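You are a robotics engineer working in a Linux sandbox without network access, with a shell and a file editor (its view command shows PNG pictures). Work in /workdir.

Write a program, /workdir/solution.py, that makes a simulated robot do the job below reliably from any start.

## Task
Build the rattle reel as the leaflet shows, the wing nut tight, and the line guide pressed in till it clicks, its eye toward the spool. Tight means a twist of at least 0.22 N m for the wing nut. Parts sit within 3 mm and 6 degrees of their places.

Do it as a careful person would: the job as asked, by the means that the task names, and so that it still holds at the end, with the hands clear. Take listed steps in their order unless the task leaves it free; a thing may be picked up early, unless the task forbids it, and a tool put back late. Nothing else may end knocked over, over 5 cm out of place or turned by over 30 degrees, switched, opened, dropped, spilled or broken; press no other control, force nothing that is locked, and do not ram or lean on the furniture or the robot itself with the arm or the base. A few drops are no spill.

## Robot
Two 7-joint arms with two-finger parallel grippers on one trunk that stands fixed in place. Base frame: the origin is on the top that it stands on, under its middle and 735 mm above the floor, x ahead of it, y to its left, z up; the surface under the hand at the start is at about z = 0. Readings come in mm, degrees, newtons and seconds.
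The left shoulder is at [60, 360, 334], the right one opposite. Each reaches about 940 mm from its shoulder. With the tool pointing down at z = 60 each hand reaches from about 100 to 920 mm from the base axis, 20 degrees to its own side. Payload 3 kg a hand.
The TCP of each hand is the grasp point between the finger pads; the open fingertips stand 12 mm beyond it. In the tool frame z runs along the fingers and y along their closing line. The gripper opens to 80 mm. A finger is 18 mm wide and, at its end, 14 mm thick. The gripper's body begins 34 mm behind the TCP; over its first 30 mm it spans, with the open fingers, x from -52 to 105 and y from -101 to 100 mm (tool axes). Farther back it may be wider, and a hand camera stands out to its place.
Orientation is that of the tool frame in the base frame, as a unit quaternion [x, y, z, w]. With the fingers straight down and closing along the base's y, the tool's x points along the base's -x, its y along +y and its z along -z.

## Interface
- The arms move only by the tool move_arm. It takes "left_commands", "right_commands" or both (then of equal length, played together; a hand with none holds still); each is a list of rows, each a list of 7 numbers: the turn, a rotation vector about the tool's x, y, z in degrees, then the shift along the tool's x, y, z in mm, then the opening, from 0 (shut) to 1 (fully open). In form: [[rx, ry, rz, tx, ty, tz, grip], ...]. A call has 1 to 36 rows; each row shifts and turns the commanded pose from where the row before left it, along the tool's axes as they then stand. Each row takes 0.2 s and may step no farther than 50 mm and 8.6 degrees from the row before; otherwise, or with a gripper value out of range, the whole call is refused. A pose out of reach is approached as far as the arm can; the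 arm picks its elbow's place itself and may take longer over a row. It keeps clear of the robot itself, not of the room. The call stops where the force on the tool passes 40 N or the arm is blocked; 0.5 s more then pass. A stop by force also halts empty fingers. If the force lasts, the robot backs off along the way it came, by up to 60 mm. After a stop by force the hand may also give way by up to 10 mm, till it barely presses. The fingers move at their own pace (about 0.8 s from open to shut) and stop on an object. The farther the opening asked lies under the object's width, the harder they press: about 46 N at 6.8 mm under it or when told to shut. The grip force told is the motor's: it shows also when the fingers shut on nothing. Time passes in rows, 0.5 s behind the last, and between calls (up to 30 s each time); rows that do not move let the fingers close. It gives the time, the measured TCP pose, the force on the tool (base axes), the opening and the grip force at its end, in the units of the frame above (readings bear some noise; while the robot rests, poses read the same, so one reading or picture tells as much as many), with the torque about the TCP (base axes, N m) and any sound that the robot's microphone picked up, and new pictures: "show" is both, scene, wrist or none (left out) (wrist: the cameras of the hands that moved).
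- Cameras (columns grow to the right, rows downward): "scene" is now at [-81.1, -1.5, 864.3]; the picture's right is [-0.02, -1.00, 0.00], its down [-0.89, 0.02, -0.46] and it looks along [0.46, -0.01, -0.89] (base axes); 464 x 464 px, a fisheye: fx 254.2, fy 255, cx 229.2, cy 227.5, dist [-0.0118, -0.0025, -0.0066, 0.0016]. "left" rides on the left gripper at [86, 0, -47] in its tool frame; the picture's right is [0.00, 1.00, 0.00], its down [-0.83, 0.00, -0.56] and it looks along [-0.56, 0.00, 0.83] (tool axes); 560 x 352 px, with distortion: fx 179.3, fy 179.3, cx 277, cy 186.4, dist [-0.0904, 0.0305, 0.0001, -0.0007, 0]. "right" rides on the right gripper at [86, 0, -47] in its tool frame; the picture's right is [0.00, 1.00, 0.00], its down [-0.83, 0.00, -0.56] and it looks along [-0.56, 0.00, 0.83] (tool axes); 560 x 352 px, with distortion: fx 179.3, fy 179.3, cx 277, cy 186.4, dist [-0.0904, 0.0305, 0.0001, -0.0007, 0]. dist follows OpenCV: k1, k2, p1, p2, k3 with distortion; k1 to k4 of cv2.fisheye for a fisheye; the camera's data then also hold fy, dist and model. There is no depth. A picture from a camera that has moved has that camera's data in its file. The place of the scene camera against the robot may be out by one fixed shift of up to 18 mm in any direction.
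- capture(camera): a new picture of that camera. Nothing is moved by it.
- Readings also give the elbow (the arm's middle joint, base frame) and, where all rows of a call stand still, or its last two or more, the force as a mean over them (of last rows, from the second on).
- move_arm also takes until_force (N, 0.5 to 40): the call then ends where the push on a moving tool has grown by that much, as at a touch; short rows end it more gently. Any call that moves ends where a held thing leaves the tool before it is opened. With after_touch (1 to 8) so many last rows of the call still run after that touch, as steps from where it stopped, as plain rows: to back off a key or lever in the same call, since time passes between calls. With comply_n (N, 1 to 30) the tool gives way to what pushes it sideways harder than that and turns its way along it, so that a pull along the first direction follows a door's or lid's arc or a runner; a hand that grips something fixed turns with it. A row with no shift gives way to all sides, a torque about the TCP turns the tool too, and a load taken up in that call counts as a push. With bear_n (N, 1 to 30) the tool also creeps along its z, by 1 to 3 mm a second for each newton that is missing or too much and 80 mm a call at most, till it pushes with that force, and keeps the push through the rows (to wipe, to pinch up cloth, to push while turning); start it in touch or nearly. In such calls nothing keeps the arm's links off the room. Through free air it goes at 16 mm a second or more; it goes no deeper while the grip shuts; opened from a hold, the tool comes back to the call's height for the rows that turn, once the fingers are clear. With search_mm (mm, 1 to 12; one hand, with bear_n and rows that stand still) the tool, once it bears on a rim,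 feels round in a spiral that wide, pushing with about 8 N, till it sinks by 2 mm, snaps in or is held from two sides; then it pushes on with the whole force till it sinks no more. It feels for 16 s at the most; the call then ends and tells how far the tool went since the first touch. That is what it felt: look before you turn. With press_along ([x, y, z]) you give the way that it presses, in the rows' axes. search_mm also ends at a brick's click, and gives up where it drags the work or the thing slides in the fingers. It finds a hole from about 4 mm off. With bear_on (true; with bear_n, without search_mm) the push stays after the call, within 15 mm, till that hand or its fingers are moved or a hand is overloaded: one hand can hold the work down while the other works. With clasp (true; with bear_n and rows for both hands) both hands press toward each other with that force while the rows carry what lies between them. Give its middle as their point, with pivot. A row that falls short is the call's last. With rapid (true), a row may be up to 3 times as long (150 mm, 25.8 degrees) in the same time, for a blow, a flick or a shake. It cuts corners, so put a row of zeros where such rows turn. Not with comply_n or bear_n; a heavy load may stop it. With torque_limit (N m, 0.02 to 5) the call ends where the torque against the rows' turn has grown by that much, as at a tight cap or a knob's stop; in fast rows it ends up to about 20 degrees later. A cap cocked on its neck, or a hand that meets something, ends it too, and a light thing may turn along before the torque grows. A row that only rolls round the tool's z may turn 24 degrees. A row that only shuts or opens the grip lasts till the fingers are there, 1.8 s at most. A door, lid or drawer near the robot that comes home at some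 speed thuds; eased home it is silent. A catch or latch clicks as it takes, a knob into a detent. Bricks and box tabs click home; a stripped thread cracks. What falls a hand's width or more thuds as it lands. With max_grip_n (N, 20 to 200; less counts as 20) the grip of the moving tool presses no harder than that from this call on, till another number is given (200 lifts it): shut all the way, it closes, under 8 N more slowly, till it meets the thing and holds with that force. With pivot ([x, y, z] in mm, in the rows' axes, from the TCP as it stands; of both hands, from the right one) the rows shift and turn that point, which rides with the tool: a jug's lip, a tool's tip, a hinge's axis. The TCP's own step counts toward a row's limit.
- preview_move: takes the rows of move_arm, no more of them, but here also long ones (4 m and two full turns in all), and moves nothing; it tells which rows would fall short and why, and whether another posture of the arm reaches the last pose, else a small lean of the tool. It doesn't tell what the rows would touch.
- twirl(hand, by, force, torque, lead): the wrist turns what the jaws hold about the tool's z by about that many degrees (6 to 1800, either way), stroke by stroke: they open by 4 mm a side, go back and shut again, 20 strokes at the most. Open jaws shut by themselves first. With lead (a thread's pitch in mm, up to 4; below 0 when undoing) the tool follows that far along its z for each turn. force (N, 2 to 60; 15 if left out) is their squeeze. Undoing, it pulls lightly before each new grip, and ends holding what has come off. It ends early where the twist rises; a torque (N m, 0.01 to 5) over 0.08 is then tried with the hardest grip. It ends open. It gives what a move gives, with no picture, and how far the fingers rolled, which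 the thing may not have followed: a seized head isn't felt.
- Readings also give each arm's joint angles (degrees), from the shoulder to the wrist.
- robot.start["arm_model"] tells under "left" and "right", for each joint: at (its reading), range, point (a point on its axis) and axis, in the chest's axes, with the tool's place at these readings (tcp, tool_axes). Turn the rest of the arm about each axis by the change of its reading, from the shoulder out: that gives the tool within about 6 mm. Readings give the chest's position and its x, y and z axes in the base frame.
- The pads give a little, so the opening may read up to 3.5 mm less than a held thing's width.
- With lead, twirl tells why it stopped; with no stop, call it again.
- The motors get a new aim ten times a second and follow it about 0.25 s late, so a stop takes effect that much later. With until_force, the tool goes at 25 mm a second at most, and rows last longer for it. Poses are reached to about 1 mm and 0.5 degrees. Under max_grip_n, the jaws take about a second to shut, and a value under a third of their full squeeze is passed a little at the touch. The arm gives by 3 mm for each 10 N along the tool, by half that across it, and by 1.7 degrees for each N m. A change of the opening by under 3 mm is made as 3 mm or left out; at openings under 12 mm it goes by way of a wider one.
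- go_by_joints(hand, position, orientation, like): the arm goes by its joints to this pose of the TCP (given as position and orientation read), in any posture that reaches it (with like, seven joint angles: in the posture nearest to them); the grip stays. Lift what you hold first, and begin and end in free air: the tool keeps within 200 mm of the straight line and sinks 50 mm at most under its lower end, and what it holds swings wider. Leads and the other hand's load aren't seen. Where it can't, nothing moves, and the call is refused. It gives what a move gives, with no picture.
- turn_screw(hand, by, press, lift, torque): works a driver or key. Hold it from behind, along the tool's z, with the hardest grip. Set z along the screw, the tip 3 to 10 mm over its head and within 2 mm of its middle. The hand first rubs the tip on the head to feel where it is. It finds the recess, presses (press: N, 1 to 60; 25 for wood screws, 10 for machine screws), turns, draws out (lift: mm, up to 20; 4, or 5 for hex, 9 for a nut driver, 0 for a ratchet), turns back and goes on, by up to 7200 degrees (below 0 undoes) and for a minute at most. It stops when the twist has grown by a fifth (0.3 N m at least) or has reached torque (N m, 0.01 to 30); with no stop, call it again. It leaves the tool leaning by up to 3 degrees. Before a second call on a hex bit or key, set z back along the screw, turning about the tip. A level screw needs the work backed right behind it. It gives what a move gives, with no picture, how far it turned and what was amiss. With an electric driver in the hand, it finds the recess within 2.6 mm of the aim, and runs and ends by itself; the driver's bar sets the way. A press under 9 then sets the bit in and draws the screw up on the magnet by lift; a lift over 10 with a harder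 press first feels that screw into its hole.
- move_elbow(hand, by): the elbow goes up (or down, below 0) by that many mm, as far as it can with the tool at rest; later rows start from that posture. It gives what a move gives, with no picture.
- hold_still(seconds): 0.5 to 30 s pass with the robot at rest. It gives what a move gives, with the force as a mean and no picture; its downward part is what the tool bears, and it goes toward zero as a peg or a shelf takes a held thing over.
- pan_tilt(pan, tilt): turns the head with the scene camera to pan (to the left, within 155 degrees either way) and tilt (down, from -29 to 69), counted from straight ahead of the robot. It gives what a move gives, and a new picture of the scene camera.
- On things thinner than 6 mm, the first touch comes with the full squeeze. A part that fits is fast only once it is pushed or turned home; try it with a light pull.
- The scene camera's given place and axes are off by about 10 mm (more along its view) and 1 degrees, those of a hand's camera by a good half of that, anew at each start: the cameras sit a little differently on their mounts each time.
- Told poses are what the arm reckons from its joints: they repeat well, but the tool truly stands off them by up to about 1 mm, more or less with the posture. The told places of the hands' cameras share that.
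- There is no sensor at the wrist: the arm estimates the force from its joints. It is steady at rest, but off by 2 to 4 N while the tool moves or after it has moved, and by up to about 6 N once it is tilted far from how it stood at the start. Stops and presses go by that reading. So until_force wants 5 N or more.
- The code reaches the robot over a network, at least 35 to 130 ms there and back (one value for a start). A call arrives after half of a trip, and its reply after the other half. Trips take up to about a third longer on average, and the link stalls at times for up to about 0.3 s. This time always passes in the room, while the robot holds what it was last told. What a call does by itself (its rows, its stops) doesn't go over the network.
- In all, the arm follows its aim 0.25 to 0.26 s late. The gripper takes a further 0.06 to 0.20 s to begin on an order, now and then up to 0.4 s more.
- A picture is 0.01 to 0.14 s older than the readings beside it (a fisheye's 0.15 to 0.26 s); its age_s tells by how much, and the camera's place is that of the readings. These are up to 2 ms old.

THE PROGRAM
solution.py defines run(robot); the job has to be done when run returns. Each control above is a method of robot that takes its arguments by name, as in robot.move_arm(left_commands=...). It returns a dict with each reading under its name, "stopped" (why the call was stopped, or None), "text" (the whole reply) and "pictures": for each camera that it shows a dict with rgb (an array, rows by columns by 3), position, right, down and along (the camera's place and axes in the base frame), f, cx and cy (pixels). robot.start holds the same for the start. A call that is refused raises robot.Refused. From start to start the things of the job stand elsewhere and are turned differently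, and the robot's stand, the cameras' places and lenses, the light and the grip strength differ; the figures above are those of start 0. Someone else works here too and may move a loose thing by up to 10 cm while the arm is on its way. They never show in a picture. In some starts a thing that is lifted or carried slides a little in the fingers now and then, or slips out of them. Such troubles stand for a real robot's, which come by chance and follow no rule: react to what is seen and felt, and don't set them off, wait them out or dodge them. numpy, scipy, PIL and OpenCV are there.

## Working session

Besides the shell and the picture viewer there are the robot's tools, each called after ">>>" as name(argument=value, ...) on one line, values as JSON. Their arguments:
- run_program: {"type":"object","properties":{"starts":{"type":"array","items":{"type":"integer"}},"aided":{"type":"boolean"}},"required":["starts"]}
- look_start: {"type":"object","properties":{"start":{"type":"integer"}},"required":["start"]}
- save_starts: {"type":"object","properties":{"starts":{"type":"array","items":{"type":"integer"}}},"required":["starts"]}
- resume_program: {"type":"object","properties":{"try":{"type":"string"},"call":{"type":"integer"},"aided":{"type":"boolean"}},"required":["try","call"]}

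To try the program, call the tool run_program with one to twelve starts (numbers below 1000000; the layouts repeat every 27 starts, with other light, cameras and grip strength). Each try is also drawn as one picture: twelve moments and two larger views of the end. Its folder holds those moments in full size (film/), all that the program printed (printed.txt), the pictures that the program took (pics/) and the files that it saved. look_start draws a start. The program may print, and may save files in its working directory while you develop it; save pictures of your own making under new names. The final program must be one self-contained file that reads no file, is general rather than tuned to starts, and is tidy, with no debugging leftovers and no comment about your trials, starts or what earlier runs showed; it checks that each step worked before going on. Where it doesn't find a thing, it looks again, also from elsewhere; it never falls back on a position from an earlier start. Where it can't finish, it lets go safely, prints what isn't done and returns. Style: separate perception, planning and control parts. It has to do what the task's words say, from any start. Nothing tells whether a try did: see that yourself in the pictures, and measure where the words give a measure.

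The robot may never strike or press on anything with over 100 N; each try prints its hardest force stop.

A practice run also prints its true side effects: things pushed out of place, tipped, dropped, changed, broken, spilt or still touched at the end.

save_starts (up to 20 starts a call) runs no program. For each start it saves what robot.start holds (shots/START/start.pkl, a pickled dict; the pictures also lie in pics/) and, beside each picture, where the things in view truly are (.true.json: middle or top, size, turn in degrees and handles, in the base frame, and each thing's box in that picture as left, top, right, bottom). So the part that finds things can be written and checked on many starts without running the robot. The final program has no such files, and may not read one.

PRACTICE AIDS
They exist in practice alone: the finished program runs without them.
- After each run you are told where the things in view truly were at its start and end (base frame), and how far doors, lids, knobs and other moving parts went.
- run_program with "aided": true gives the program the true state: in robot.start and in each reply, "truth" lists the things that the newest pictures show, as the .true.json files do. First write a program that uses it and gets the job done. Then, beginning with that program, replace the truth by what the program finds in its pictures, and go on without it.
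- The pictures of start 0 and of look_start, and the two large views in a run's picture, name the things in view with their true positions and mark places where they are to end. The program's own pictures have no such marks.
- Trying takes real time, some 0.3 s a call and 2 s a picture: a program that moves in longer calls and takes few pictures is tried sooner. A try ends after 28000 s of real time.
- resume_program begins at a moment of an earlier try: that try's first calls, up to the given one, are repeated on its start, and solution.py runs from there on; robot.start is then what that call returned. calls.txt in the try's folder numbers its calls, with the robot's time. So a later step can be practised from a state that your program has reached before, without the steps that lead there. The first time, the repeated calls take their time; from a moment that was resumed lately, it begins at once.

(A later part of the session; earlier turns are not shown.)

```bash
cd /workdir; cat src/a_head.py src/b_kit.py
```

```text
"""Builds the rattle reel with two arms.

The file has five parts: the kit's shapes, perception, planning, control and the job itself.
Lengths are in mm, forces in N, angles in degrees; poses are in the robot's base frame.
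"""
import copy
import functools
import itertools
from collections import Counter
from typing import NamedTuple

import cv2
import numpy as np
from scipy.ndimage import maximum_filter1d
from scipy.spatial.transform import Rotation

# ======================================================================================
# Geometry
# ======================================================================================

EX, EY, EZ = np.eye(3)
HANDS = ("left", "right")


def unit(v):
    v = np.asarray(v, float)
    return v / np.maximum(np.linalg.norm(v, axis=-1, keepdims=True), 1e-12)


def turn(axis, degrees):
    return Rotation.from_rotvec(unit(axis) * np.radians(degrees)).as_matrix()


def turn_between(a, b):
    """The least rotation that takes direction a to direction b."""
    axis = np.cross(a, b)
    if np.linalg.norm(axis) < 1e-9:
        axis = np.cross(a, EX if abs(a[0]) < 0.9 else EY)
    return turn(axis, angle_between(a, b))


def angle_between(a, b):
    return float(np.degrees(np.arccos(np.clip(unit(a) @ unit(b), -1, 1))))


def heading_of(v):
    return float(np.degrees(np.arctan2(v[1], v[0])))


def toward(heading):
    return np.array([np.cos(np.radians(heading)), np.sin(np.radians(heading)), 0.0])


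def wrap(angle, period=360.0):
    return (angle + period / 2) % period - period / 2


class Pose:
    """A rigid placement. pose(points) maps points out of it, a @ b chains two."""

    def __init__(self, p=(0, 0, 0), R=None):
        self.p = np.array(p, float)
        self.R = np.eye(3) if R is None else np.array(R, float)

    def __call__(self, points):
        return np.asarray(points, float) @ self.R.T + self.p

    def __matmul__(self, other):
        return Pose(self(other.p), self.R @ other.R)

    def local(self, points):
        return (np.asarray(points, float) - self.p) @ self.R

    def inverse(self):
        return Pose(-self.p @ self.R, self.R.T)

    def shifted(self, step):
        return Pose(self.p + step, self.R)

    def turned(self, R, about=None):
        about = self.p if about is None else about
        return Pose(about + R @ (self.p - about), R @ self.R)

    @property
    def axis(self):
        return self.R[:, 2]

    @property
    def yaw(self):
        return heading_of(self.R[:, 0])

    @property
    def tilt(self):
        return angle_between(self.axis, EZ)


def upright(p, yaw=0.0):
    return Pose(p, turn(EZ, yaw))


def tool_down(heading, lean=0.0):
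    """Tool axes with the camera looking along the heading; a lean swings the fingers that way."""
    return turn(EZ, heading) @ np.diag([-1.0, 1.0, -1.0]) @ turn(EY, -lean)


class Shape:
    """Edges that a thing shows and the solids that it fills, in its own frame."""

    def __init__(self):
        self.rings, self.walls, self.lines = [], [], []
        self.cylinders, self.boxes = [], []

    def ring(self, r, z, at=(0, 0), dark=False, frame=None):
        self.rings.append(((frame or Pose()) @ Pose([*at, z]), r, dark))
        return self

    def wall(self, r0, z0, r1, z1, at=(0, 0)):
        self.walls.append((np.array([*at, 0.0]), r0, z0, r1, z1))
        return self

    def line(self, *corners):
        corners = np.array(corners, float)
        self.lines += zip(corners[:-1], corners[1:])
        return self

    def solid_cylinder(self, r, z0, z1, at=(0, 0), frame=None):
        self.cylinders.append(((frame or Pose()) @ Pose([*at, (z0 + z1) / 2]), r, (z1 - z0) / 2))
        return self

    def solid_box(self, low, high, frame=None):
        low, high = np.minimum(low, high), np.maximum(low, high)
        self.boxes.append(((frame or Pose()) @ Pose((low + high) / 2), (high - low) / 2))
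        return self

    def cylinder(self, r, z0, z1, at=(0, 0), foot=True):
        if foot:
            self.ring(r, z0, at)
        return self.ring(r, z1, at).wall(r, z0, r, z1, at).solid_cylinder(r, z0, z1, at)

    def block(self, low, high):
        (x0, y0, _), (x1, y1, z) = low, high
        return self.line((x0, y0, z), (x1, y0, z), (x1, y1, z), (x0, y1, z), (x0, y0, z)).solid_box(low, high)

    def edges(self, eye):
        """Points on the edges seen from the eye, their tangents, and 1 where the inside is dark."""
        points, tangents, dark = [np.zeros((0, 3))], [np.zeros((0, 3))], [np.zeros(0)]
        for frame, r, is_dark in self.rings:
            a = np.linspace(0, 2 * np.pi, int(np.clip(5 * r, 16, 120)), endpoint=False)
            points.append(frame(r * np.c_[np.cos(a), np.sin(a), 0 * a]))
            tangents.append(np.c_[-np.sin(a), np.cos(a), 0 * a] @ frame.R.T)
            dark.append(np.full(len(a), float(is_dark)))
        segments = list(self.lines)
        for centre, r0, z0, r1, z1 in self.walls:
            gap = eye - centre
            r_at_eye = r0 + (r1 - r0) * (gap[2] - z0) / (z1 - z0)
            spread = np.degrees(np.arccos(np.clip(r_at_eye / max(np.hypot(*gap[:2]), 1e-6), -1, 1)))
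            for side in (-1, 1):
                out = toward(heading_of(gap) + side * spread)
                segments.append((centre + r0 * out + z0 * EZ, centre + r1 * out + z1 * EZ))
        for k, (a, b) in enumerate(segments):
            length = np.linalg.norm(b - a)
            count = int(np.clip(length / (1.2 if k >= len(self.lines) or length < 30 else 3.0), 3, 70))
            points.append(a + np.outer((np.arange(count) + 1) / (count + 1), b - a))
            tangents.append(np.tile(unit(b - a), (count, 1)))
            dark.append(np.zeros(count))
        return np.vstack(points), np.vstack(tangents), np.concatenate(dark)

    def spheres(self):
        """Middles and radii of spheres round the solids, the boxes first."""
        return (np.array([solid[0].p for solid in self.boxes + self.cylinders]).reshape(-1, 3),
                np.array([np.linalg.norm(half) for _, half in self.boxes] +
                         [np.hypot(r, half) for _, r, half in self.cylinders]))

    def hides(self, eye, points, grow=0.0):
        """Which of the points lie behind or inside this shape's solids."""
        hidden = np.zeros(len(points), bool)
        middles, radii = self.spheres[0] - eye, self.spheres[1] + 2 * abs(grow)
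        near = (middles ** 2).sum(1) - (unit(points - eye) @ middles.T) ** 2 < radii ** 2
        for k in np.flatnonzero(near.any(0)):
            frame, *size = (self.boxes + self.cylinders)[k]
            start = frame.local(eye)
            way = frame.local(points[near[:, k]]) - start + 1e-9
            t0, t1 = (-size[-1] - grow - start) / way, (size[-1] + grow - start) / way
            enter, leave = np.minimum(t0, t1), np.maximum(t0, t1)
            if len(size) == 2:
                a, b = (way[:, :2] ** 2).sum(1), way[:, :2] @ start[:2]
                root = np.sqrt(np.maximum(b * b - a * (start[:2] @ start[:2] - (size[0] + grow) ** 2), 0))
                enter[:, :2], leave[:, :2] = ((-b - root) / a)[:, None], ((-b + root) / a)[:, None]
            hidden[near[:, k]] |= np.maximum(enter.max(1), 0) < np.minimum(leave.min(1), 1)
        return hidden

    def hulls(self):
        """For each solid, the corner points that span it."""
        signs = np.array(list(itertools.product((-1, 1), repeat=3)))
        rim = np.array([toward(a) + side * EZ for a in range(0, 360, 15) for side in (-1, 1)])
        return ([frame(signs * half) for frame, half in self.boxes] +
                [frame(rim * [r, r, half]) for frame, r, half in self.cylinders])

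    def corners(self):
        return np.vstack(self.hulls)

    def creases(self):
        """Points along all the edges of the boxes."""
        lines = [np.linspace(a, b, int(np.linalg.norm(b - a)) + 2) for hull in self.hulls[:len(self.boxes)]
                 for (i, a), (k, b) in itertools.combinations(enumerate(hull), 2) if i ^ k in (1, 2, 4)]
        return np.vstack([np.zeros((0, 3)), *lines])

    @property
    def middle(self):
        return (self.corners.min(0) + self.corners.max(0)) / 2

    @property
    def radius(self):
        return np.linalg.norm(self.corners - self.middle, axis=1).max()

    def skin(self, step):
        """Points on the faces of the solids, at most a step apart."""
        def ticks(half):
            return np.linspace(-half, half, int(2 * half / step) + 2)

        points = []
        for frame, half in self.boxes:
            q = np.stack(np.meshgrid(*map(ticks, half)), -1).reshape(-1, 3)
            points.append(frame(q[(np.abs(q) > half - 1e-6).any(1)]))
        for frame, r, half in self.cylinders:
            around = np.array([toward(a) for a in np.linspace(0, 360, int(6.3 * r / step) + 6, endpoint=False)])
            points += [frame(r * around + z * EZ) for z in ticks(half)]
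            points += [frame(x * around + z * EZ) for z in (-half, half) for x in np.arange(step / 2, r, step)]
        return np.vstack(points)

    def distance(self, points):
        """Signed distance of the points from this shape's solids."""
        best = np.full(len(points), np.inf)
        gaps = [np.abs(frame.local(points)) - half for frame, half in self.boxes]
        for frame, r, half in self.cylinders:
            q = frame.local(points)
            gaps.append(np.c_[np.hypot(q[:, 0], q[:, 1]) - r, np.abs(q[:, 2]) - half])
        for gap in gaps:
            best = np.minimum(best, np.linalg.norm(np.maximum(gap, 0), axis=1) + np.minimum(gap.max(1), 0))
        return best


class Body:
    """A shape at a pose."""

    def __init__(self, shape, pose, name=""):
        self.shape, self.pose, self.name = shape, pose, name

    def at(self, pose):
        return Body(self.shape, pose, self.name)

    @property
    def middle(self):
        return self.pose(self.shape.middle)

    @property
    def lowest(self):
        return self.pose(self.shape.corners)[:, 2].min()

    @property
    def highest(self):
        return self.pose(self.shape.corners)[:, 2].max()

    def hides(self, eye, points, grow=0.0):
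        return self.shape.hides(self.pose.local(eye), self.pose.local(points), grow)

    def distance(self, points):
        return self.shape.distance(self.pose.local(points))


def resting(shape, place, R):
    """The pose of a shape that is turned so, with its middle over the place and its lowest point on it."""
    body = Body(shape, Pose(place - R @ shape.middle, R))
    return body.pose.shifted((place[2] - body.lowest) * EZ)


# ======================================================================================
# The kit and the robot: shapes in their own frames (a part's origin is the middle of its foot)
# ======================================================================================

BOARD_TOP = 12.0
BOARD_HALF = (280.0, 140.0)
BRACKET_ON_BOARD = Pose([0, -45, BOARD_TOP])
LEAFLET_BEHIND_BOARD = Pose([10, 168, 0])
BRACKET_TOP = 19.0
AXLE_AT, AXLE_TOP = (22.5, 0.0), 116.0
NUT_SEAT = 103.0
THREAD, PITCH = 7.7, 1.25  # how far the wing nut is screwed down to its seat, and how far by one turn
GUIDE_HOLE_AT = (-57.5, 0.0)
DISC_RADIUS, DISC_TOP = 52.0, 12.0
RUNG_HOLES = [38.1 * toward(60 * k)[:2] for k in range(6)]
BELL_PINS = [22.0 * toward(30 + 120 * k)[:2] for k in range(3)]
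PIN_TOP = 41.0

# Where the board holds the parts that have a holder.
HOLDERS = {
    "bushing": [(0, 80, 12)],
    "washer": [(60, 80, 20)],
    "rung": [(x, y, 16) for x in (150, 200, 250) for y in (35, 90)],
    "guide": [(250, -95, 18)],
}


def board_shape():
    shape = Shape().block((-BOARD_HALF[0], -BOARD_HALF[1], 0), (*BOARD_HALF, BOARD_TOP))
    for y in (35, 90):
        shape.block((130, y - 13, 12), (270, y + 13, 30))
    for x, y, _ in HOLDERS["rung"]:
        shape.ring(5.3, 30, (x, y), dark=True)
    shape.block((237, -108, 12), (263, -82, 27))
    for end, side in itertools.product((-1, 1), repeat=2):
        shape.block((end * 53.5, -45 + side * 38.5, 12), (end * 83.5, -45 + side * 48.5, 20))
    for end in (-1, 1):
        shape.block((end * 83.5, -70, 12), (end * 93.5, -20, 20))
    for x in (150, 200, 250):
        shape.solid_cylinder(1.6, 12, 22, (x, -35))
    shape.solid_cylinder(3.5, 12, 22, (-60, 80)).solid_cylinder(3.5, 12, 34, (0, 80))
    return shape.solid_cylinder(3.5, 12, 26, (60, 80)).solid_cylinder(8, 12, 20, (60, 80))


def bracket_shape():
    shape = Shape().block((-82.3, -37.4, 0), (82.3, 37.4, BRACKET_TOP))
    return shape.cylinder(4, BRACKET_TOP, AXLE_TOP - 0.7, AXLE_AT).ring(4, BRACKET_TOP, GUIDE_HOLE_AT, dark=True)


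def spool_shape(hub_radius, height, pins=(), rungs=()):
    shape = Shape().cylinder(DISC_RADIUS, 0, DISC_TOP).cylinder(hub_radius, DISC_TOP, height)
    shape.ring(6.5, height, dark=True)
    for at in RUNG_HOLES:
        if any(np.linalg.norm(at - rung) < 5 for rung in rungs):
            shape.cylinder(4.95, DISC_TOP, 54.8, at, foot=False)
        else:
            shape.ring(5.1, DISC_TOP - (0.7 if pins else 0.0), at, dark=True)
    for at in pins:
        shape.wall(1.5, DISC_TOP, 1.5, PIN_TOP - 1, at).solid_cylinder(1.5, DISC_TOP, PIN_TOP, at)
    return shape


def bell_shape():
    shape = Shape().ring(8.5, 0.5).ring(4.0, 17.4).ring(2.3, 17.9, dark=True)
    profile = [(8.5, 0.5), (7.25, 5.0), (6.8, 12.0), (5.7, 15.5), (4.1, 17.3)]
    for (r0, z0), (r1, z1) in zip(profile, profile[1:]):
        shape.wall(r0, z0, r1, z1).solid_cylinder(r1, 0, z1)
    return shape.solid_cylinder(8.5, 0, 0.8).solid_cylinder(7.8, 0, 2.5)


def nut_shape():
    shape = Shape().cylinder(8.9, 0, 10.3).ring(4.0, 10.3, dark=True).ring(4.0, 0, dark=True)
    for side in (-1, 1):
        wing = Pose([side * 13.9, 0, 14.1], turn(EX, 90))
        shape.ring(6.45, -1.9, frame=wing).ring(6.45, 1.9, frame=wing).solid_cylinder(6.45, -1.9, 1.9, frame=wing)
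    return shape


def guide_shape():
    shape = Shape().ring(6.3, 9).wall(6.3, 9, 6.3, 42).solid_cylinder(6.3, 9, 43).solid_cylinder(4, 0, 9)
    eye = Pose([0, 0, 52], turn(EY, 90))
    for x in (-3.15, 3.15):
        shape.ring(9, x, frame=eye).ring(4.5, x, frame=eye)
    return shape.solid_cylinder(9, -3.15, 3.15, frame=eye)


def leaflet_shape():
    """The sheet leans back from its foot, which is the origin."""
    sheet = Pose(R=turn(EX, 63))
    shape = Shape().line(*sheet([(-210, 0, 0), (-210, 297, 0), (210, 297, 0), (210, 0, 0), (-210, 0, 0)]))
    for y in range(0, 297, 27):
        shape.solid_box((-210, y, -6), (210, y + 27, 0), sheet)
    return shape


def stand_shape():
    """The feet of the head's mast and of the arms."""
    shape = Shape().solid_cylinder(48, 0, 140).solid_box((-105, -28, 85), (78, 28, 115))
    for y in (-360, 360):
        shape.solid_cylinder(75, 0, 140, (60, y))
        shape.solid_box((-95, y - 100, 0), (95, y + 100, 25)).solid_box((-95, y - 75, 0), (60, y + 75, 140))
    return shape


BOARD = board_shape()
LEAFLET = leaflet_shape()
STAND = stand_shape()
MASTS = Shape().solid_cylinder(35, 0, 900).solid_cylinder(75, 0, 400, (60, 360)).solid_cylinder(75, 0, 400, (60, -360))
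BRACKET = bracket_shape()
SHAPES = {
    "spacer": Shape().cylinder(12, 0, 12).ring(4.2, 12, dark=True).ring(4.2, 0, dark=True),
    "bushing": Shape().cylinder(6.2, 0.7, 68.3).ring(4.3, 68.3, dark=True),
    "red half": spool_shape(11, 44, BELL_PINS),
    "bell": bell_shape(),
    "rung": Shape().cylinder(4.95, 1.2, 50.8),
    "cream half": spool_shape(13, 24),
    "washer": Shape().cylinder(12.9, 0, 3).ring(4.4, 3),
    "wing nut": nut_shape(),
    "guide": guide_shape(),
}

# How a part is turned when it has come to rest other than on its foot.
LYING = {"spacer": turn(EX, 90), "bushing": turn(EX, 90), "bell": turn(EX, 97), "rung": turn(EX, 90),
         "wing nut": turn(EX, 123), "guide": turn(EY, 90)}
# These are told by their edges: a rung has the table's colour, and the bushing nearly the bracket's.
RODS = ("rung", "bushing")
# The turn about its axis after which a part looks the same; round parts aren't listed.
PERIODS = {"red half": 120, "cream half": 60, "wing nut": 180, "guide": 180}

# Colours against the board's, as logarithms of red / green, blue / green and green: the usual one,
# and how it changes from shade to light.
COLOURS = {
    "board": ((0.0, 0.0, -0.05), (0.0, 0.0, 0.3)),
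    "table": ((0.29, -0.42, 0.3), (-0.03, 0.09, 0.25)),
    "spacer": ((0.16, -0.16, 0.6), (0.0, 0.02, 0.2)),
    "bushing": ((0.52, -0.45, -0.8), (-0.09, 0.15, 0.1)),
    "red half": ((0.95, -0.2, -0.5), (-0.3, 0.04, 0.4)),
    "bell": ((0.39, -0.92, -0.12), (-0.07, 0.22, 0.3)),
    "rung": ((0.29, -0.41, 0.42), (-0.03, 0.05, 0.2)),
    "cream half": ((0.18, -0.22, 0.55), (-0.01, 0.03, 0.2)),
    "washer": ((0.15, -0.09, -0.77), (0.0, 0.0, 0.12)),
    "wing nut": ((0.16, -0.14, 0.1), (0.0, 0.02, 0.35)),
    "guide": ((-0.4, -0.52, -0.07), (0.1, 0.08, 0.15)),
    "bushing in the light": ((0.52, -0.55, -0.15), (-0.09, 0.1, 0.35)),
    "bell by the red half": ((0.75, -0.88, -0.62), (-0.24, 0.06, 0.4)),
}

CAMERA_IN_TOOL = Pose([85.7, 0.0, -47.6], turn(EY, -34.2) @ turn(EZ, 90))
FINGERTIP = 12.3
FULL_OPENING = 80.0


@functools.lru_cache(maxsize=64)
def gripper_shape(opening):
    shape = Shape().solid_box((-23, -102, -60), (23, 102, -33))
    for side in (-1, 1):
        y = side * opening / 2
        shape.solid_box((-9, y, -6.5), (9, y + side * 14.5, FINGERTIP))
        shape.solid_box((-10.5, y + side * 8, -14), (10.5, y + side * 21, -6.5))
        shape.solid_box((-10.5, y + side * 12, -34), (10.5, y + side * 26.5, -14))
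    return shape


def finger_marks(opening):
    """The borders between the black pads and the white fingers."""
    shape = Shape()
    for side in (-1, 1):
        y = side * (opening / 2 + 9.0)
        out = y + side * 5.3
        shape.line((-7, y, -6.5), (9, y, -6.5), (9, y, 9.3), (9, out, 9.3), (9, out, -6.5))
    return shape
```

```bash
cd /workdir; cat src/e_plan.py
```

```text
# ======================================================================================
# Planning: room, reach and routes
# ======================================================================================

class Relief:
    """The height of all that stands on the table, on a 1 mm grid, grown sideways by some margins."""

    MARGINS = (1, 3, 6, 12)
    CORNER, CELLS = np.array([-250.0, -950.0]), np.array([1350, 1600])

    def __init__(self, bodies):
        hulls = [body.pose(hull) for body in bodies for hull in body.shape.hulls]
        hulls.sort(key=lambda hull: hull[:, 2].max())
        levels = [np.zeros(self.CELLS[::-1], np.float32) for _ in self.MARGINS]
        for hull in hulls:
            outline = cv2.convexHull(np.rint((hull[:, :2] - self.CORNER) * 8).astype(np.int32))
            top = max(float(hull[:, 2].max()), 0.0)
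            for margin, level in zip(self.MARGINS, levels):
                cv2.fillConvexPoly(level, outline, top, cv2.LINE_8, 3)
                if margin > 1:
                    cv2.polylines(level, [outline], True, top, 2 * margin - 1, cv2.LINE_8, 3)
        self.levels = np.array(levels).reshape(len(levels), -1)

    def rise(self, points, margins=slice(None)):
        """How far a cloud of points (or each of many) must rise to be clear, for each margin; below 0: room to spare."""
        col, row = (np.clip(points[..., k] - self.CORNER[k] + 0.5, 0, self.CELLS[k] - 1).astype(int) for k in (0, 1))
        return (self.levels[margins].take(row * self.CELLS[0] + col, -1) - points[..., 2]).max(-1)


@functools.lru_cache(maxsize=None)
def palm_points():
    """Points on the hand behind the fingers, with some room to spare."""
    shape = Shape().solid_box((-22, -103, -62), (22, 103, -32)).solid_box((-32, -103, -104), (32, 103, -62))
    shape.solid_box((-56, -19, -90), (-22, 19, -43.5))
    shape.solid_box((-35, -12, -8), (35, 12, 8), Pose([55, 0, -80.5], turn(EY, -21)))
    shape.solid_box((-16, -17, -16), (16, 17, 17), Pose([92.4, 0, -67], turn(EY, -34)))
    points = np.vstack([shape.skin(6.0), Shape().solid_cylinder(52, -180, -104).skin(14.0)])
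    return points[shape.distance(points + 2 * EZ) > -1.5]


@functools.lru_cache(maxsize=64)
def finger_points(opening, shut):
    """Points on all that the fingers sweep from the opening to where they shut."""
    shape = Shape()
    for side in (-1, 1):
        inner, outer = side * shut / 2, side * opening / 2
        shape.solid_box((-9, inner, -6.5), (9, outer + side * 14.5, FINGERTIP))
        shape.solid_box((-10.5, inner + side * 8, -14), (10.5, outer + side * 21, -6.5))
        shape.solid_box((-10.5, inner + side * 12, -34), (10.5, outer + side * 26.5, -14))
    return shape.skin(3.0)


class Chain:
    """An arm's joints: in what posture it holds a pose of the tool, and how hard that is."""

    BOWL = np.array([turn(toward(a), tip) @ -EZ for tip, step in ((0, 360), (30, 60), (60, 36), (90, 30))
                     for a in range(0, 360, step)])
    # Spots on the hand, and how far the robot keeps the wrist and each of them from its own axes.
    SPOTS = np.array([(0, 0, -240), (0, 80, -50), (0, -80, -50), (90, 0, -67), (0, 0, 0)])
    FROM_OTHER_ARM = (225, 192, 130, 130, 122, 120)
    FROM_MAST = (140, 125, 90, 90, 85, 95)

    def __init__(self, start, hand):
        model = start["arm_model"][hand]
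        chest = Pose(start["chest position"], np.array(start["chest axes"]).T)
        self.rest, self.limits = np.array(model["at"], float), np.array(model["range"], float).T
        self.points, self.axes = chest(model["point"]), np.array(model["axis"]) @ chest.R.T
        self.tool = chest @ Pose(model["tcp"], np.array(model["tool_axes"]).T)
        self.shoulder = self.points[0]
        self.roll_sense = -np.sign(self.axes[6] @ self.tool.axis)

    def forward(self, joints):
        """Points and axes of the joints, and places and axes of the tool, for rows of joint angles."""
        R, t = np.tile(np.eye(3), (len(joints), 1, 1)), np.zeros((len(joints), 3))
        points, axes = [], []
        for k in range(7):
            points.append(R @ self.points[k] + t)
            axes.append(R @ self.axes[k])
            spin = Rotation.from_rotvec(axes[k] * (joints[:, [k]] - self.rest[k]), degrees=True).as_matrix()
            R, t = spin @ R, points[k] + np.einsum("nij,nj->ni", spin, t - points[k])
        return np.stack(points, 1), np.stack(axes, 1), R @ self.tool.p + t, R @ self.tool.R

    def postures(self, poses):
        """Joint angles for the poses with the elbow up, and a strain that is infinite out of reach."""
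        p, R = np.array([pose.p for pose in poses]), np.array([pose.R for pose in poses])
        joints = np.tile([0.0, 15.0, 0.0, 120.0, 0.0, 45.0, 0.0], (len(poses), 1))
        bearing = np.array([self.bearing(pose) - self.bearing(self.tool) for pose in poses])
        twist = np.array([twist_of(pose.R) - twist_of(self.tool.R) for pose in poses])
        joints[:, 0] = self.rest[0] + self.axes[0, 2] * bearing
        joints[:, 6] = self.rest[6] + self.roll_sense * (twist - bearing)
        for _ in range(25):
            points, axes, at, facing = self.forward(joints)
            miss = np.c_[p - at, 300 * Rotation.from_matrix(R @ facing.transpose(0, 2, 1)).as_rotvec()]
            J = np.concatenate([np.cross(axes, at[:, None] - points), 300 * axes], 2) * [[1], [1], [0], *[[1]] * 4]
            pull = np.linalg.solve(J.transpose(0, 2, 1) @ J + 150 * np.eye(6), miss[:, :, None])
            joints += np.clip(np.degrees(J @ pull)[:, :, 0], -20, 20)
            joints[:, 3] = joints[:, 3].clip(30, 185)
        middle = self.limits.mean(0)
        joints[:, 6] = middle[6] + wrap(joints[:, 6] - middle[6])
        room = np.minimum(joints - self.limits[0], self.limits[1] - joints)
        room[:, 3] = np.minimum(room[:, 3] + 1, joints[:, 3] - 38)
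        strain = 1.5 * (np.maximum(1 - room / [20, 20, 20, 14, 60, 20, 60], 0) ** 2).sum(1)
        spots = np.concatenate([points[:, [5]], p[:, None] + np.einsum("nij,kj->nki", R, self.SPOTS)], 1)
        for centre, needs in ((self.shoulder * [1, -1, 0], self.FROM_OTHER_ARM), (0 * EZ, self.FROM_MAST)):
            gaps = np.linalg.norm((spots - centre)[:, :, :2], axis=2)
            strain += (np.maximum(needs - gaps + 12, 0).max(1) / 16) ** 2
        return joints, np.where((np.linalg.norm(miss, axis=1) < 3) & (room.min(1) > 2), strain, np.inf)

    def bearing(self, pose):
        return heading_of(pose([0, 0, -210]) - self.shoulder)

    def link_points(self, joints, swivels=(0,)):
        """For each posture, points on the underside of the wrist and the forearm, swivelled about the tool's axis."""
        points, axes, _, _ = self.forward(joints)
        wrist, flange, up, across = points[:, 5], points[:, 6], self.roll_sense * axes[:, 4], axes[:, 5]
        head = flange + axes[:, 6] * ((wrist - flange) * axes[:, 6]).sum(1, keepdims=True)
        balls = [(head, 60), (wrist + 220 * up, 60), (wrist + 290 * up, 60), (points[:, 3], 70)]
        for swivel in swivels:
            spin = Rotation.from_rotvec(swivel * axes[:, 6], degrees=True)
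            balls += [(head + spin.apply(wrist - head + along * up - aside * across), 54)
                      for along, aside in ((0, -5), (0, 40), (0, 85), (70, 80), (140, 55))]
        return np.concatenate([centre[:, None] + r * self.BOWL for centre, r in balls], 1)

    def link_cost(self, joints, relief):
        """What it costs that the links are near to things; the arm picks its swivel itself."""
        upright_rise, any_rise = (relief.rise(self.link_points(joints, swivels), -1) for swivels in ((0,), (-50, -25, 25, 50)))
        return np.where(upright_rise > -5, np.inf, 7 * np.clip(any_rise / 15 + 0.7, 0, 1))


def twist_of(R):
    """The heading of a tool, once it is swung back to point straight down."""
    return heading_of(turn_between(R[:, 2], -EZ) @ -R[:, 0])


def sweep(chain, start, goal, roll):
    """Poses from start to goal, turning the way round in which the last joint rolls by about roll."""
    wanted = chain.roll_sense * roll + chain.bearing(goal) - chain.bearing(start)
    first = twist_of(start.R)
    twist = wanted + wrap(twist_of(goal.R) - first - wanted)
    swings = [Rotation.from_matrix(turn_between(-EZ, pose.axis)).as_rotvec() for pose in (start, goal)]
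    count = 1 + int(max(np.linalg.norm(goal.p - start.p) / 42, abs(twist) / 7.5,
                        np.degrees(np.linalg.norm(swings[1] - swings[0])) / 7.5))
    return [Pose(start.p + t * (goal.p - start.p),
                 Rotation.from_rotvec((1 - t) * swings[0] + t * swings[1]).as_matrix() @ tool_down(first + t * twist))
            for t in np.arange(1, count + 1) / count]


def routes(chain, joints, start, goal, cloud, relief, floor, hubs):
    """Ways from start to goal that go up, across and down, clear of everything; the shortest first.

    None of them folds the elbow to its end: the arm gets round that by postures which it can't leave.
    """
    first_fold = chain.postures([start])[0][0, 3]
    for hub in [None, *hubs]:
        stops = [goal]
        if hub is not None:
            halfway = sweep(chain, start, goal, chain.postures([goal])[0][0, 6] - joints[6])
            stops.insert(0, Pose([*hub[:2], max(start.p[2], goal.p[2])], tool_down(twist_of(halfway[len(halfway) // 2].R))))
        way, roll = [start], joints[6]
        for stop, posture in zip(stops, chain.postures(stops)[0]):
            way += sweep(chain, way[-1], stop, posture[6] - roll)
            roll = posture[6]
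        links, points = chain.link_points(chain.postures(way)[0], (-50, 0, 50)), np.array([pose(cloud) for pose in way])
        rises = [relief.rise(points, -1) + 10, floor - points[:, :, 2].min(1), relief.rise(links, -1) + 15]
        heights = maximum_filter1d([pose.p[2] for pose in way] + np.max(rises, 0), 3)
        ends = np.linspace(max(start.p[2], heights[0]), max(goal.p[2], heights[-1]), len(way))
        level = np.maximum(ends, np.minimum(np.maximum.accumulate(heights), np.maximum.accumulate(heights[::-1])[::-1]))
        way = [Pose([*pose.p[:2], z], pose.R) for pose, z in zip(way, level)] + [goal]
        if level.max() < 460 and chain.postures(way)[0][:, 3].max() < max(chain.limits[1, 3], first_fold + 1):
            yield way


# ======================================================================================
# Planning: grips
# ======================================================================================

class Hold(NamedTuple):
    """Where a part is pinched to be fitted."""

    width: float            # between the pads
    height: float           # of the pinch on the part's axis
    depth: float            # of the pinch along the fingers, from the TCP
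    first: float = 0.0      # a heading of the tool, in the part's frame, that it can be pinched from
    period: int = 15        # of these headings
    shallow: float = 2.0    # by how much the pinch may be nearer to the fingertips


# The hubs of the halves have facets, and turn in the fingers unless they are pinched on two of them.
HOLDS = {
    "spacer": Hold(24, 7, 7),
    "bushing": Hold(12.5, 60, 4),
    "red half": Hold(22, 38.5, 6, 7.5),
    "bell": Hold(14, 10.5, 7),
    "rung": Hold(9.9, 45, 6),
    "cream half": Hold(26, 20, 6.5, 7.5),
    "washer": Hold(26, 1.5, 7.5, shallow=4.3),
    "wing nut": Hold(17.8, 5.8, 8, 0, 180),
    "guide": Hold(12.6, 33, 5, shallow=3.5),
}
# Other pinches, the best first: the spot, the width, and the axis of the part along which the fingers close.
PINCHES = {
    "spacer": [((0, 0, 6), 24, 0), ((0, 0, 6), 12, 2)],
    "bushing": [((0, 0, z), 12.5, 0) for z in (48, 34, 60, 14)],
    "bell": [((0, 0, 9), 15, 0), ((0, 0, 5), 16, 0), ((0, 0, 8.9), 17.8, 2)],
    "rung": [((0, 0, z), 9.9, 0) for z in (36, 26, 45, 10)],
    "wing nut": [((0, 0, 14.1), 40.7, 0), ((0, 0, 5.8), 17.8, 1), ((14, 0, 14.5), 3.8, 1), ((-14, 0, 14.5), 3.8, 1)],
    "guide": [((0, 0, z), 12.6, closing) for z in (33, 22) for closing in (0, 1)],
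}
LEANS = (0, 10, -10, 20, -20, 31, -31, 43, -43, 54, -54, 66, -66)
ROOM_TO_TAKE, ROOM_TO_LEAVE = 14.0, 8.0
EASY_ENOUGH, TOO_HARD = 8.0, 28.0
SPOOL_ROOM = 122.0


class Grip(NamedTuple):
    """The tool and the middle of the pinch, in the frame of the part that is held."""

    pose: Pose
    pinch: np.ndarray
    width: float
    cost: float = 0.0


class Goal(NamedTuple):
    """The poses in which a part may be put down, each with a cost."""

    seats: list
    costs: list
    fall: float = 0.0       # how far above the seat it may be let go
    fall_cost: float = 0.1  # for each mm of that


class Transfer(NamedTuple):
    """One way to take a part to its goal."""

    hand: str
    grip: Grip
    seat: Pose
    fall: float
    cost: float


@functools.lru_cache(maxsize=None)
def fitting_grips(name):
    """All grips by the part's hold in which only the pads touch it."""
    hold, grips = HOLDS[name], []
    hand = np.vstack([finger_points(hold.width + ROOM_TO_TAKE, hold.width + 3.6), palm_points()])
    for lean, side, shallow in itertools.product(LEANS, (0, 2.5, -2.5, 4.5, -4.5, 6, -6), (0, hold.shallow)):
        clear = {}
        for heading in np.arange(hold.first, 360, hold.period):
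            R = tool_down(heading, lean)
            pose = Pose(hold.height * EZ - R @ [side, 0, hold.depth + shallow], R)
            alike = heading % PERIODS.get(name, hold.period)
            if alike not in clear:
                clear[alike] = SHAPES[name].distance(pose(hand)).min() > 1.45
            if clear[alike]:
                grips.append(Grip(pose, hold.height * EZ, hold.width, abs(lean) / 25 + (side / 4) ** 2 + 0.3 * shallow))
    return grips


def rough_grips(part, ground):
    """Grips of a part as it lies, as deep as the ground lets the fingers go: enough to shift it or stand it up."""
    grips = []
    for rank, (spot, width, closing) in enumerate(PINCHES.get(part.name, ())):
        across, pinch = part.pose.R[:, closing], part.pose(spot)
        hand = np.vstack([finger_points(width + ROOM_TO_TAKE, width + 5), palm_points()])
        for way, lean, side in itertools.product((90, -90), LEANS[:9], (0, 3, -3, 4.5, -4.5, 6, -6)):
            R = tool_down(heading_of(across) + way, lean)
            below = pinch[2] - ground - 1.0 - (9 * abs(R[2, 0]) + side * R[2, 0])
            depth = max(FINGERTIP + below / R[2, 2], 4.0)
            tool = Pose(pinch - R @ [side, 0, depth], R)
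            if abs(across[2]) < 0.4 and depth < 9.7 and part.distance(tool(hand)).min() > 1.0:
                cost = 2 + 0.7 * rank + abs(lean) / 40 + (side / 5) ** 2 + max(depth - 6.5, 0) ** 2 / 1.5
                grips.append(Grip(part.pose.inverse() @ tool, np.array(spot, float), width, cost))
    return grips


def room_cost(relief, tool, fingers, fall, fall_cost):
    """What it costs to have the hand so near to things, and how far it is best raised for that."""
    if tool.axis[2] > -0.38 or abs(tool.R[2, 1]) > 0.45:
        return np.inf, 0.0
    rise = np.maximum(relief.rise(tool(fingers))[:3, None] + 0.9, relief.rise(tool(palm_points()))[1:] + 0.5).clip(0)
    cost = np.where(rise <= fall, np.add.outer([1.5, 0.3, 0.0], [1.0, 0.25, 0.0]) + fall_cost * rise, np.inf)
    return cost.min() + 4 * abs(tool.R[2, 1]), rise.ravel()[cost.argmin()]


def efforts(grips, frames, arms, relief, room, fall=0.0, fall_cost=0.0):
    """For each grip on a part in each frame: the tool's axes, each arm's cost, and the fall."""
    tools = [frame @ grip.pose for grip in grips for frame in frames]
    axes = np.array([tool.R.ravel() for tool in tools])
    widths = np.repeat([grip.width for grip in grips], len(frames))

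    def groups(*columns):
        return np.unique(np.rint(np.c_[columns] + 0.123), axis=0, return_index=True, return_inverse=True)[1:]

    firsts, group = groups(20 * axes, [3 * tool.p for tool in tools], widths)
    near, falls = np.array([room_cost(relief, tools[k], finger_points(widths[k] + room, widths[k]), fall, fall_cost)
                            for k in firsts])[group.ravel()].T
    costs, usable = np.tile(near, (len(arms), 1)), np.flatnonzero(np.isfinite(near))
    if len(usable):
        firsts, group = groups(20 * axes[usable], [frames[k % len(frames)].p for k in usable])
        poses = [tools[k].shifted(height * EZ) for height in (0, 90) for k in usable[firsts]]
        for cost, arm in zip(costs, arms):
            joints, strain = arm.chain.postures(poses)
            ease = (2 * strain + np.abs(joints[:, 6] - arm.joints[6]) / 500).reshape(2, -1).max(0)
            cost[usable] += (ease + arm.chain.link_cost(joints[:len(firsts)], relief))[group.ravel()]
    shape = (len(grips), len(frames))
    return axes.reshape(*shape, 9), costs.reshape(-1, *shape), falls.reshape(shape)


class Choices:
    """The ways to take a part to a goal, ranked by the room for the hand and the ease of the arm."""

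    def __init__(self, part, goal, scene, arms, grips, most=None, held=False):
        """most limits the grips that are tried at the goal; held says that the part is in the hand already."""
        self.part, self.goal, self.arms = part, goal, arms
        relief = Relief(scene.solids(without=part))
        self.pick_axes, picks, _ = efforts(grips, [part.pose], arms, relief, ROOM_TO_TAKE)
        picks = picks[:, :, 0] + np.add.outer([0.6 * arm.parked for arm in arms], [grip.cost for grip in grips])
        picks = np.zeros_like(picks) if held else picks
        kept = np.argsort(picks.min(0))[:max((picks.min(0) < TOO_HARD).sum(), 1)]
        if most:
            kinds = np.c_[8 * self.pick_axes[kept, 0], [grips[k].width / 10 for k in kept]]
            firsts = np.unique(np.rint(kinds), axis=0, return_index=True)[1]
            kept = kept[np.sort(firsts)][:most]
        self.grips, self.picks, self.pick_axes = [grips[k] for k in kept], picks[:, kept], self.pick_axes[kept, 0]
        self.place_axes, self.places, self.falls = efforts(self.grips, goal.seats, arms, relief, ROOM_TO_LEAVE,
                                                           goal.fall, goal.fall_cost)
        self.places += goal.costs

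    def best(self):
        total = self.picks[:, :, None] + self.places
        a, g, s = np.unravel_index(total.argmin(), total.shape)
        if total[a, g, s] < TOO_HARD:
            return Transfer(self.arms[a].hand, self.grips[g], self.goal.seats[s], self.falls[g, s], total[a, g, s])
        return None

    def reject(self, transfer, placing):
        """Rules out the pick or the placing of this transfer, and makes those like it dearer."""
        frame, axes, costs = ((transfer.seat, self.place_axes, self.places) if placing else
                              (self.part.pose, self.pick_axes, self.picks))
        gaps = np.degrees(np.linalg.norm(axes - (frame.R @ transfer.grip.pose.R).ravel(), axis=-1)) / np.sqrt(2)
        costs[[arm.hand for arm in self.arms].index(transfer.hand)] += np.where(gaps < 3, np.inf, 3 * np.exp(-(gaps / 40) ** 2))

    def avoid(self, seat):
        """Makes this seat, and those like it, dearer."""
        for k, other in enumerate(self.goal.seats):
            gap = np.linalg.norm(other.p - seat.p) / 40 + np.linalg.norm(other.R - seat.R)
            self.places[:, :, k] += np.inf if other is seat else 2 * np.exp(-gap ** 2)


def free_spots(part, scene, arms, count):
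    """Level places on the board with room round them, within easy reach of both arms."""
    relief = Relief(scene.solids(without=part))
    spots = scene.board.pose(grid(120, 10, (2 * EX, EY)))
    spots[:, 2] = scene.ground(spots)
    foot = np.hypot(*part.shape.corners[:, :2].T).max()
    round_about = np.array([r * toward(a) for r in np.linspace(0, 1, 6) for a in range(0, 360, 20)])
    spots = np.array([spot for spot in spots
                      if np.linalg.norm(spot - part.middle) > 40 and spot[2] < BOARD_TOP + 3
                      and np.linalg.norm((spot - scene.axle)[:2]) > SPOOL_ROOM
                      and np.ptp(scene.ground(spot + 0.9 * foot * round_about)) < 1
                      and relief.rise(spot + (part.shape.radius + 12) * round_about)[2] < 1]).reshape(-1, 3)
    if not len(spots):
        return []
    costs = np.array([max(relief.rise(spot + 110 * round_about)[0] - 35, 0) / 60 for spot in spots])
    for other in scene.loose:
        costs += 0.5 * (other is not part) * (np.linalg.norm(spots - other.middle, axis=1) < 55 + other.shape.radius)
    for arm in arms:
        poses = [Pose(spot + 70 * EZ, tool_down(heading_of(spot - arm.chain.shoulder))) for spot in spots]
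        costs += np.minimum(arm.chain.postures(poses)[1], 3)
    chosen = []
    for spot in spots[np.argsort(costs)]:
        if len(chosen) < count and all(np.linalg.norm(spot - other) > 55 for other in chosen):
            chosen.append(spot)
    return chosen


def goal_aside(part, scene, arms):
    """Places to put a part down for a new grip: on its foot, or tipped so little that it drops onto it."""
    stances, fall = [(np.eye(3), 0.0)], 3.0
    if part.pose.tilt > 45 and part.name in LYING:
        stances.append((LYING[part.name], 11.0))
        if part.shape.middle[2] < 12:
            stances, fall = stances + [(turn(EX, tilt), (tilt / 26) ** 3) for tilt in (12, 26, 36)], 36.0
    spots = free_spots(part, scene, arms, 5)
    stances = [(turn(EZ, yaw) @ R, cost) for R, cost in stances for yaw in range(0, 360, 30)]
    return Goal([resting(part.shape, spot, R) for spot in spots for R, _ in stances],
                [0.15 * k + cost for k in range(len(spots)) for _, cost in stances], fall, fall_cost=0.1)


def landed(part, seat):
    """The pose in which a part comes to rest that is let go in this seat."""
    return seat if seat.tilt > 45 else upright([*seat.p[:2], part.at(seat).lowest], seat.yaw)


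def hard_to_take(part, scene, arms):
    """Whether a hand will have trouble with the part where it lies, once the spool stands on the axle."""
    spool = Body(Shape().solid_cylinder(DISC_RADIUS, 0, AXLE_TOP), Pose(scene.axle))
    relief = Relief([spool, *(body for body in scene.solids(without=part) if body.name != "red half")])
    grips = fitting_grips(part.name)
    costs = efforts(grips, [part.pose], arms, relief, ROOM_TO_TAKE)[1][:, :, 0] + [grip.cost for grip in grips]
    return part.pose.tilt > 45 or costs.min() > 4.0


def choices_aside(part, scene, arms):
    """The ways to put a loose part aside, by any grip; None if there is no room."""
    goal = goal_aside(part, scene, arms)
    grips = fitting_grips(part.name) + rough_grips(part, scene.ground(part.middle[None])[0])
    return Choices(part, goal, scene, arms, grips, most=40) if goal.seats else None


def plan(part, goal, scene, arms, detours=2, shortcut=True):
    """Choices that take the part to the goal, or else aside to where it can be taken from; or None."""
    direct = Choices(part, goal, scene, arms, fitting_grips(part.name))
    best = direct.best() if shortcut else None
    if not detours or best and best.cost < EASY_ENOUGH:
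        return direct if best else None
    aside, start = choices_aside(part, scene, arms), part.pose
    if aside:
        for _ in range(6):
            transfer = aside.best()
            if transfer is None or best and transfer.cost > best.cost - 2:
                break
            part.pose = landed(part, transfer.seat)
            onward = plan(part, goal, scene, arms, detours - 1 if part.pose.tilt > 45 else 0)
            part.pose = start
            if onward:
                return aside
            aside.avoid(transfer.seat)
    return direct if best else None


def screwing_poses(nut, arms):
    """Arms and poses of their tools square on the nut, the easiest first."""
    hold = HOLDS["wing nut"]
    poses = [Pose(nut.pose.p + (hold.height + hold.depth) * EZ, tool_down(nut.pose.yaw + side)) for side in (0, 180)]
    ranked = [(strain + abs(joints[6] - arm.chain.limits[:, 6].mean() - 40 * arm.chain.roll_sense) / 50, arm, pose)
              for arm in arms for pose, joints, strain in zip(poses, *arm.chain.postures(poses))]
    return [(arm, pose) for cost, arm, pose in sorted(ranked, key=lambda item: item[0]) if cost < TOO_HARD]


def viewpoints(place, arms, relief, heights=(70, 130), leans=(-35, -15, 10), ahead=0):
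    """Arms and poses of their tools for a look at the place, the easiest first."""
    poses = [Pose(place + height * EZ + ahead * toward(heading), tool_down(heading, lean))
             for height in heights for heading in range(0, 360, 30) for lean in leans]
    poses = [pose for pose in poses
             if max(relief.rise(pose(points), -1) for points in (palm_points(), finger_points(40, 40))) < -8]
    ranked = [(strain + 0.5 * arm.parked + pose.p[2] / 200 + abs(joints[6] - arm.joints[6]) / 400, arm, pose)
              for arm in arms if poses for pose, joints, strain in zip(poses, *arm.chain.postures(poses))]
    return [(arm, pose) for cost, arm, pose in sorted(ranked, key=lambda item: item[0]) if cost < 5]
```

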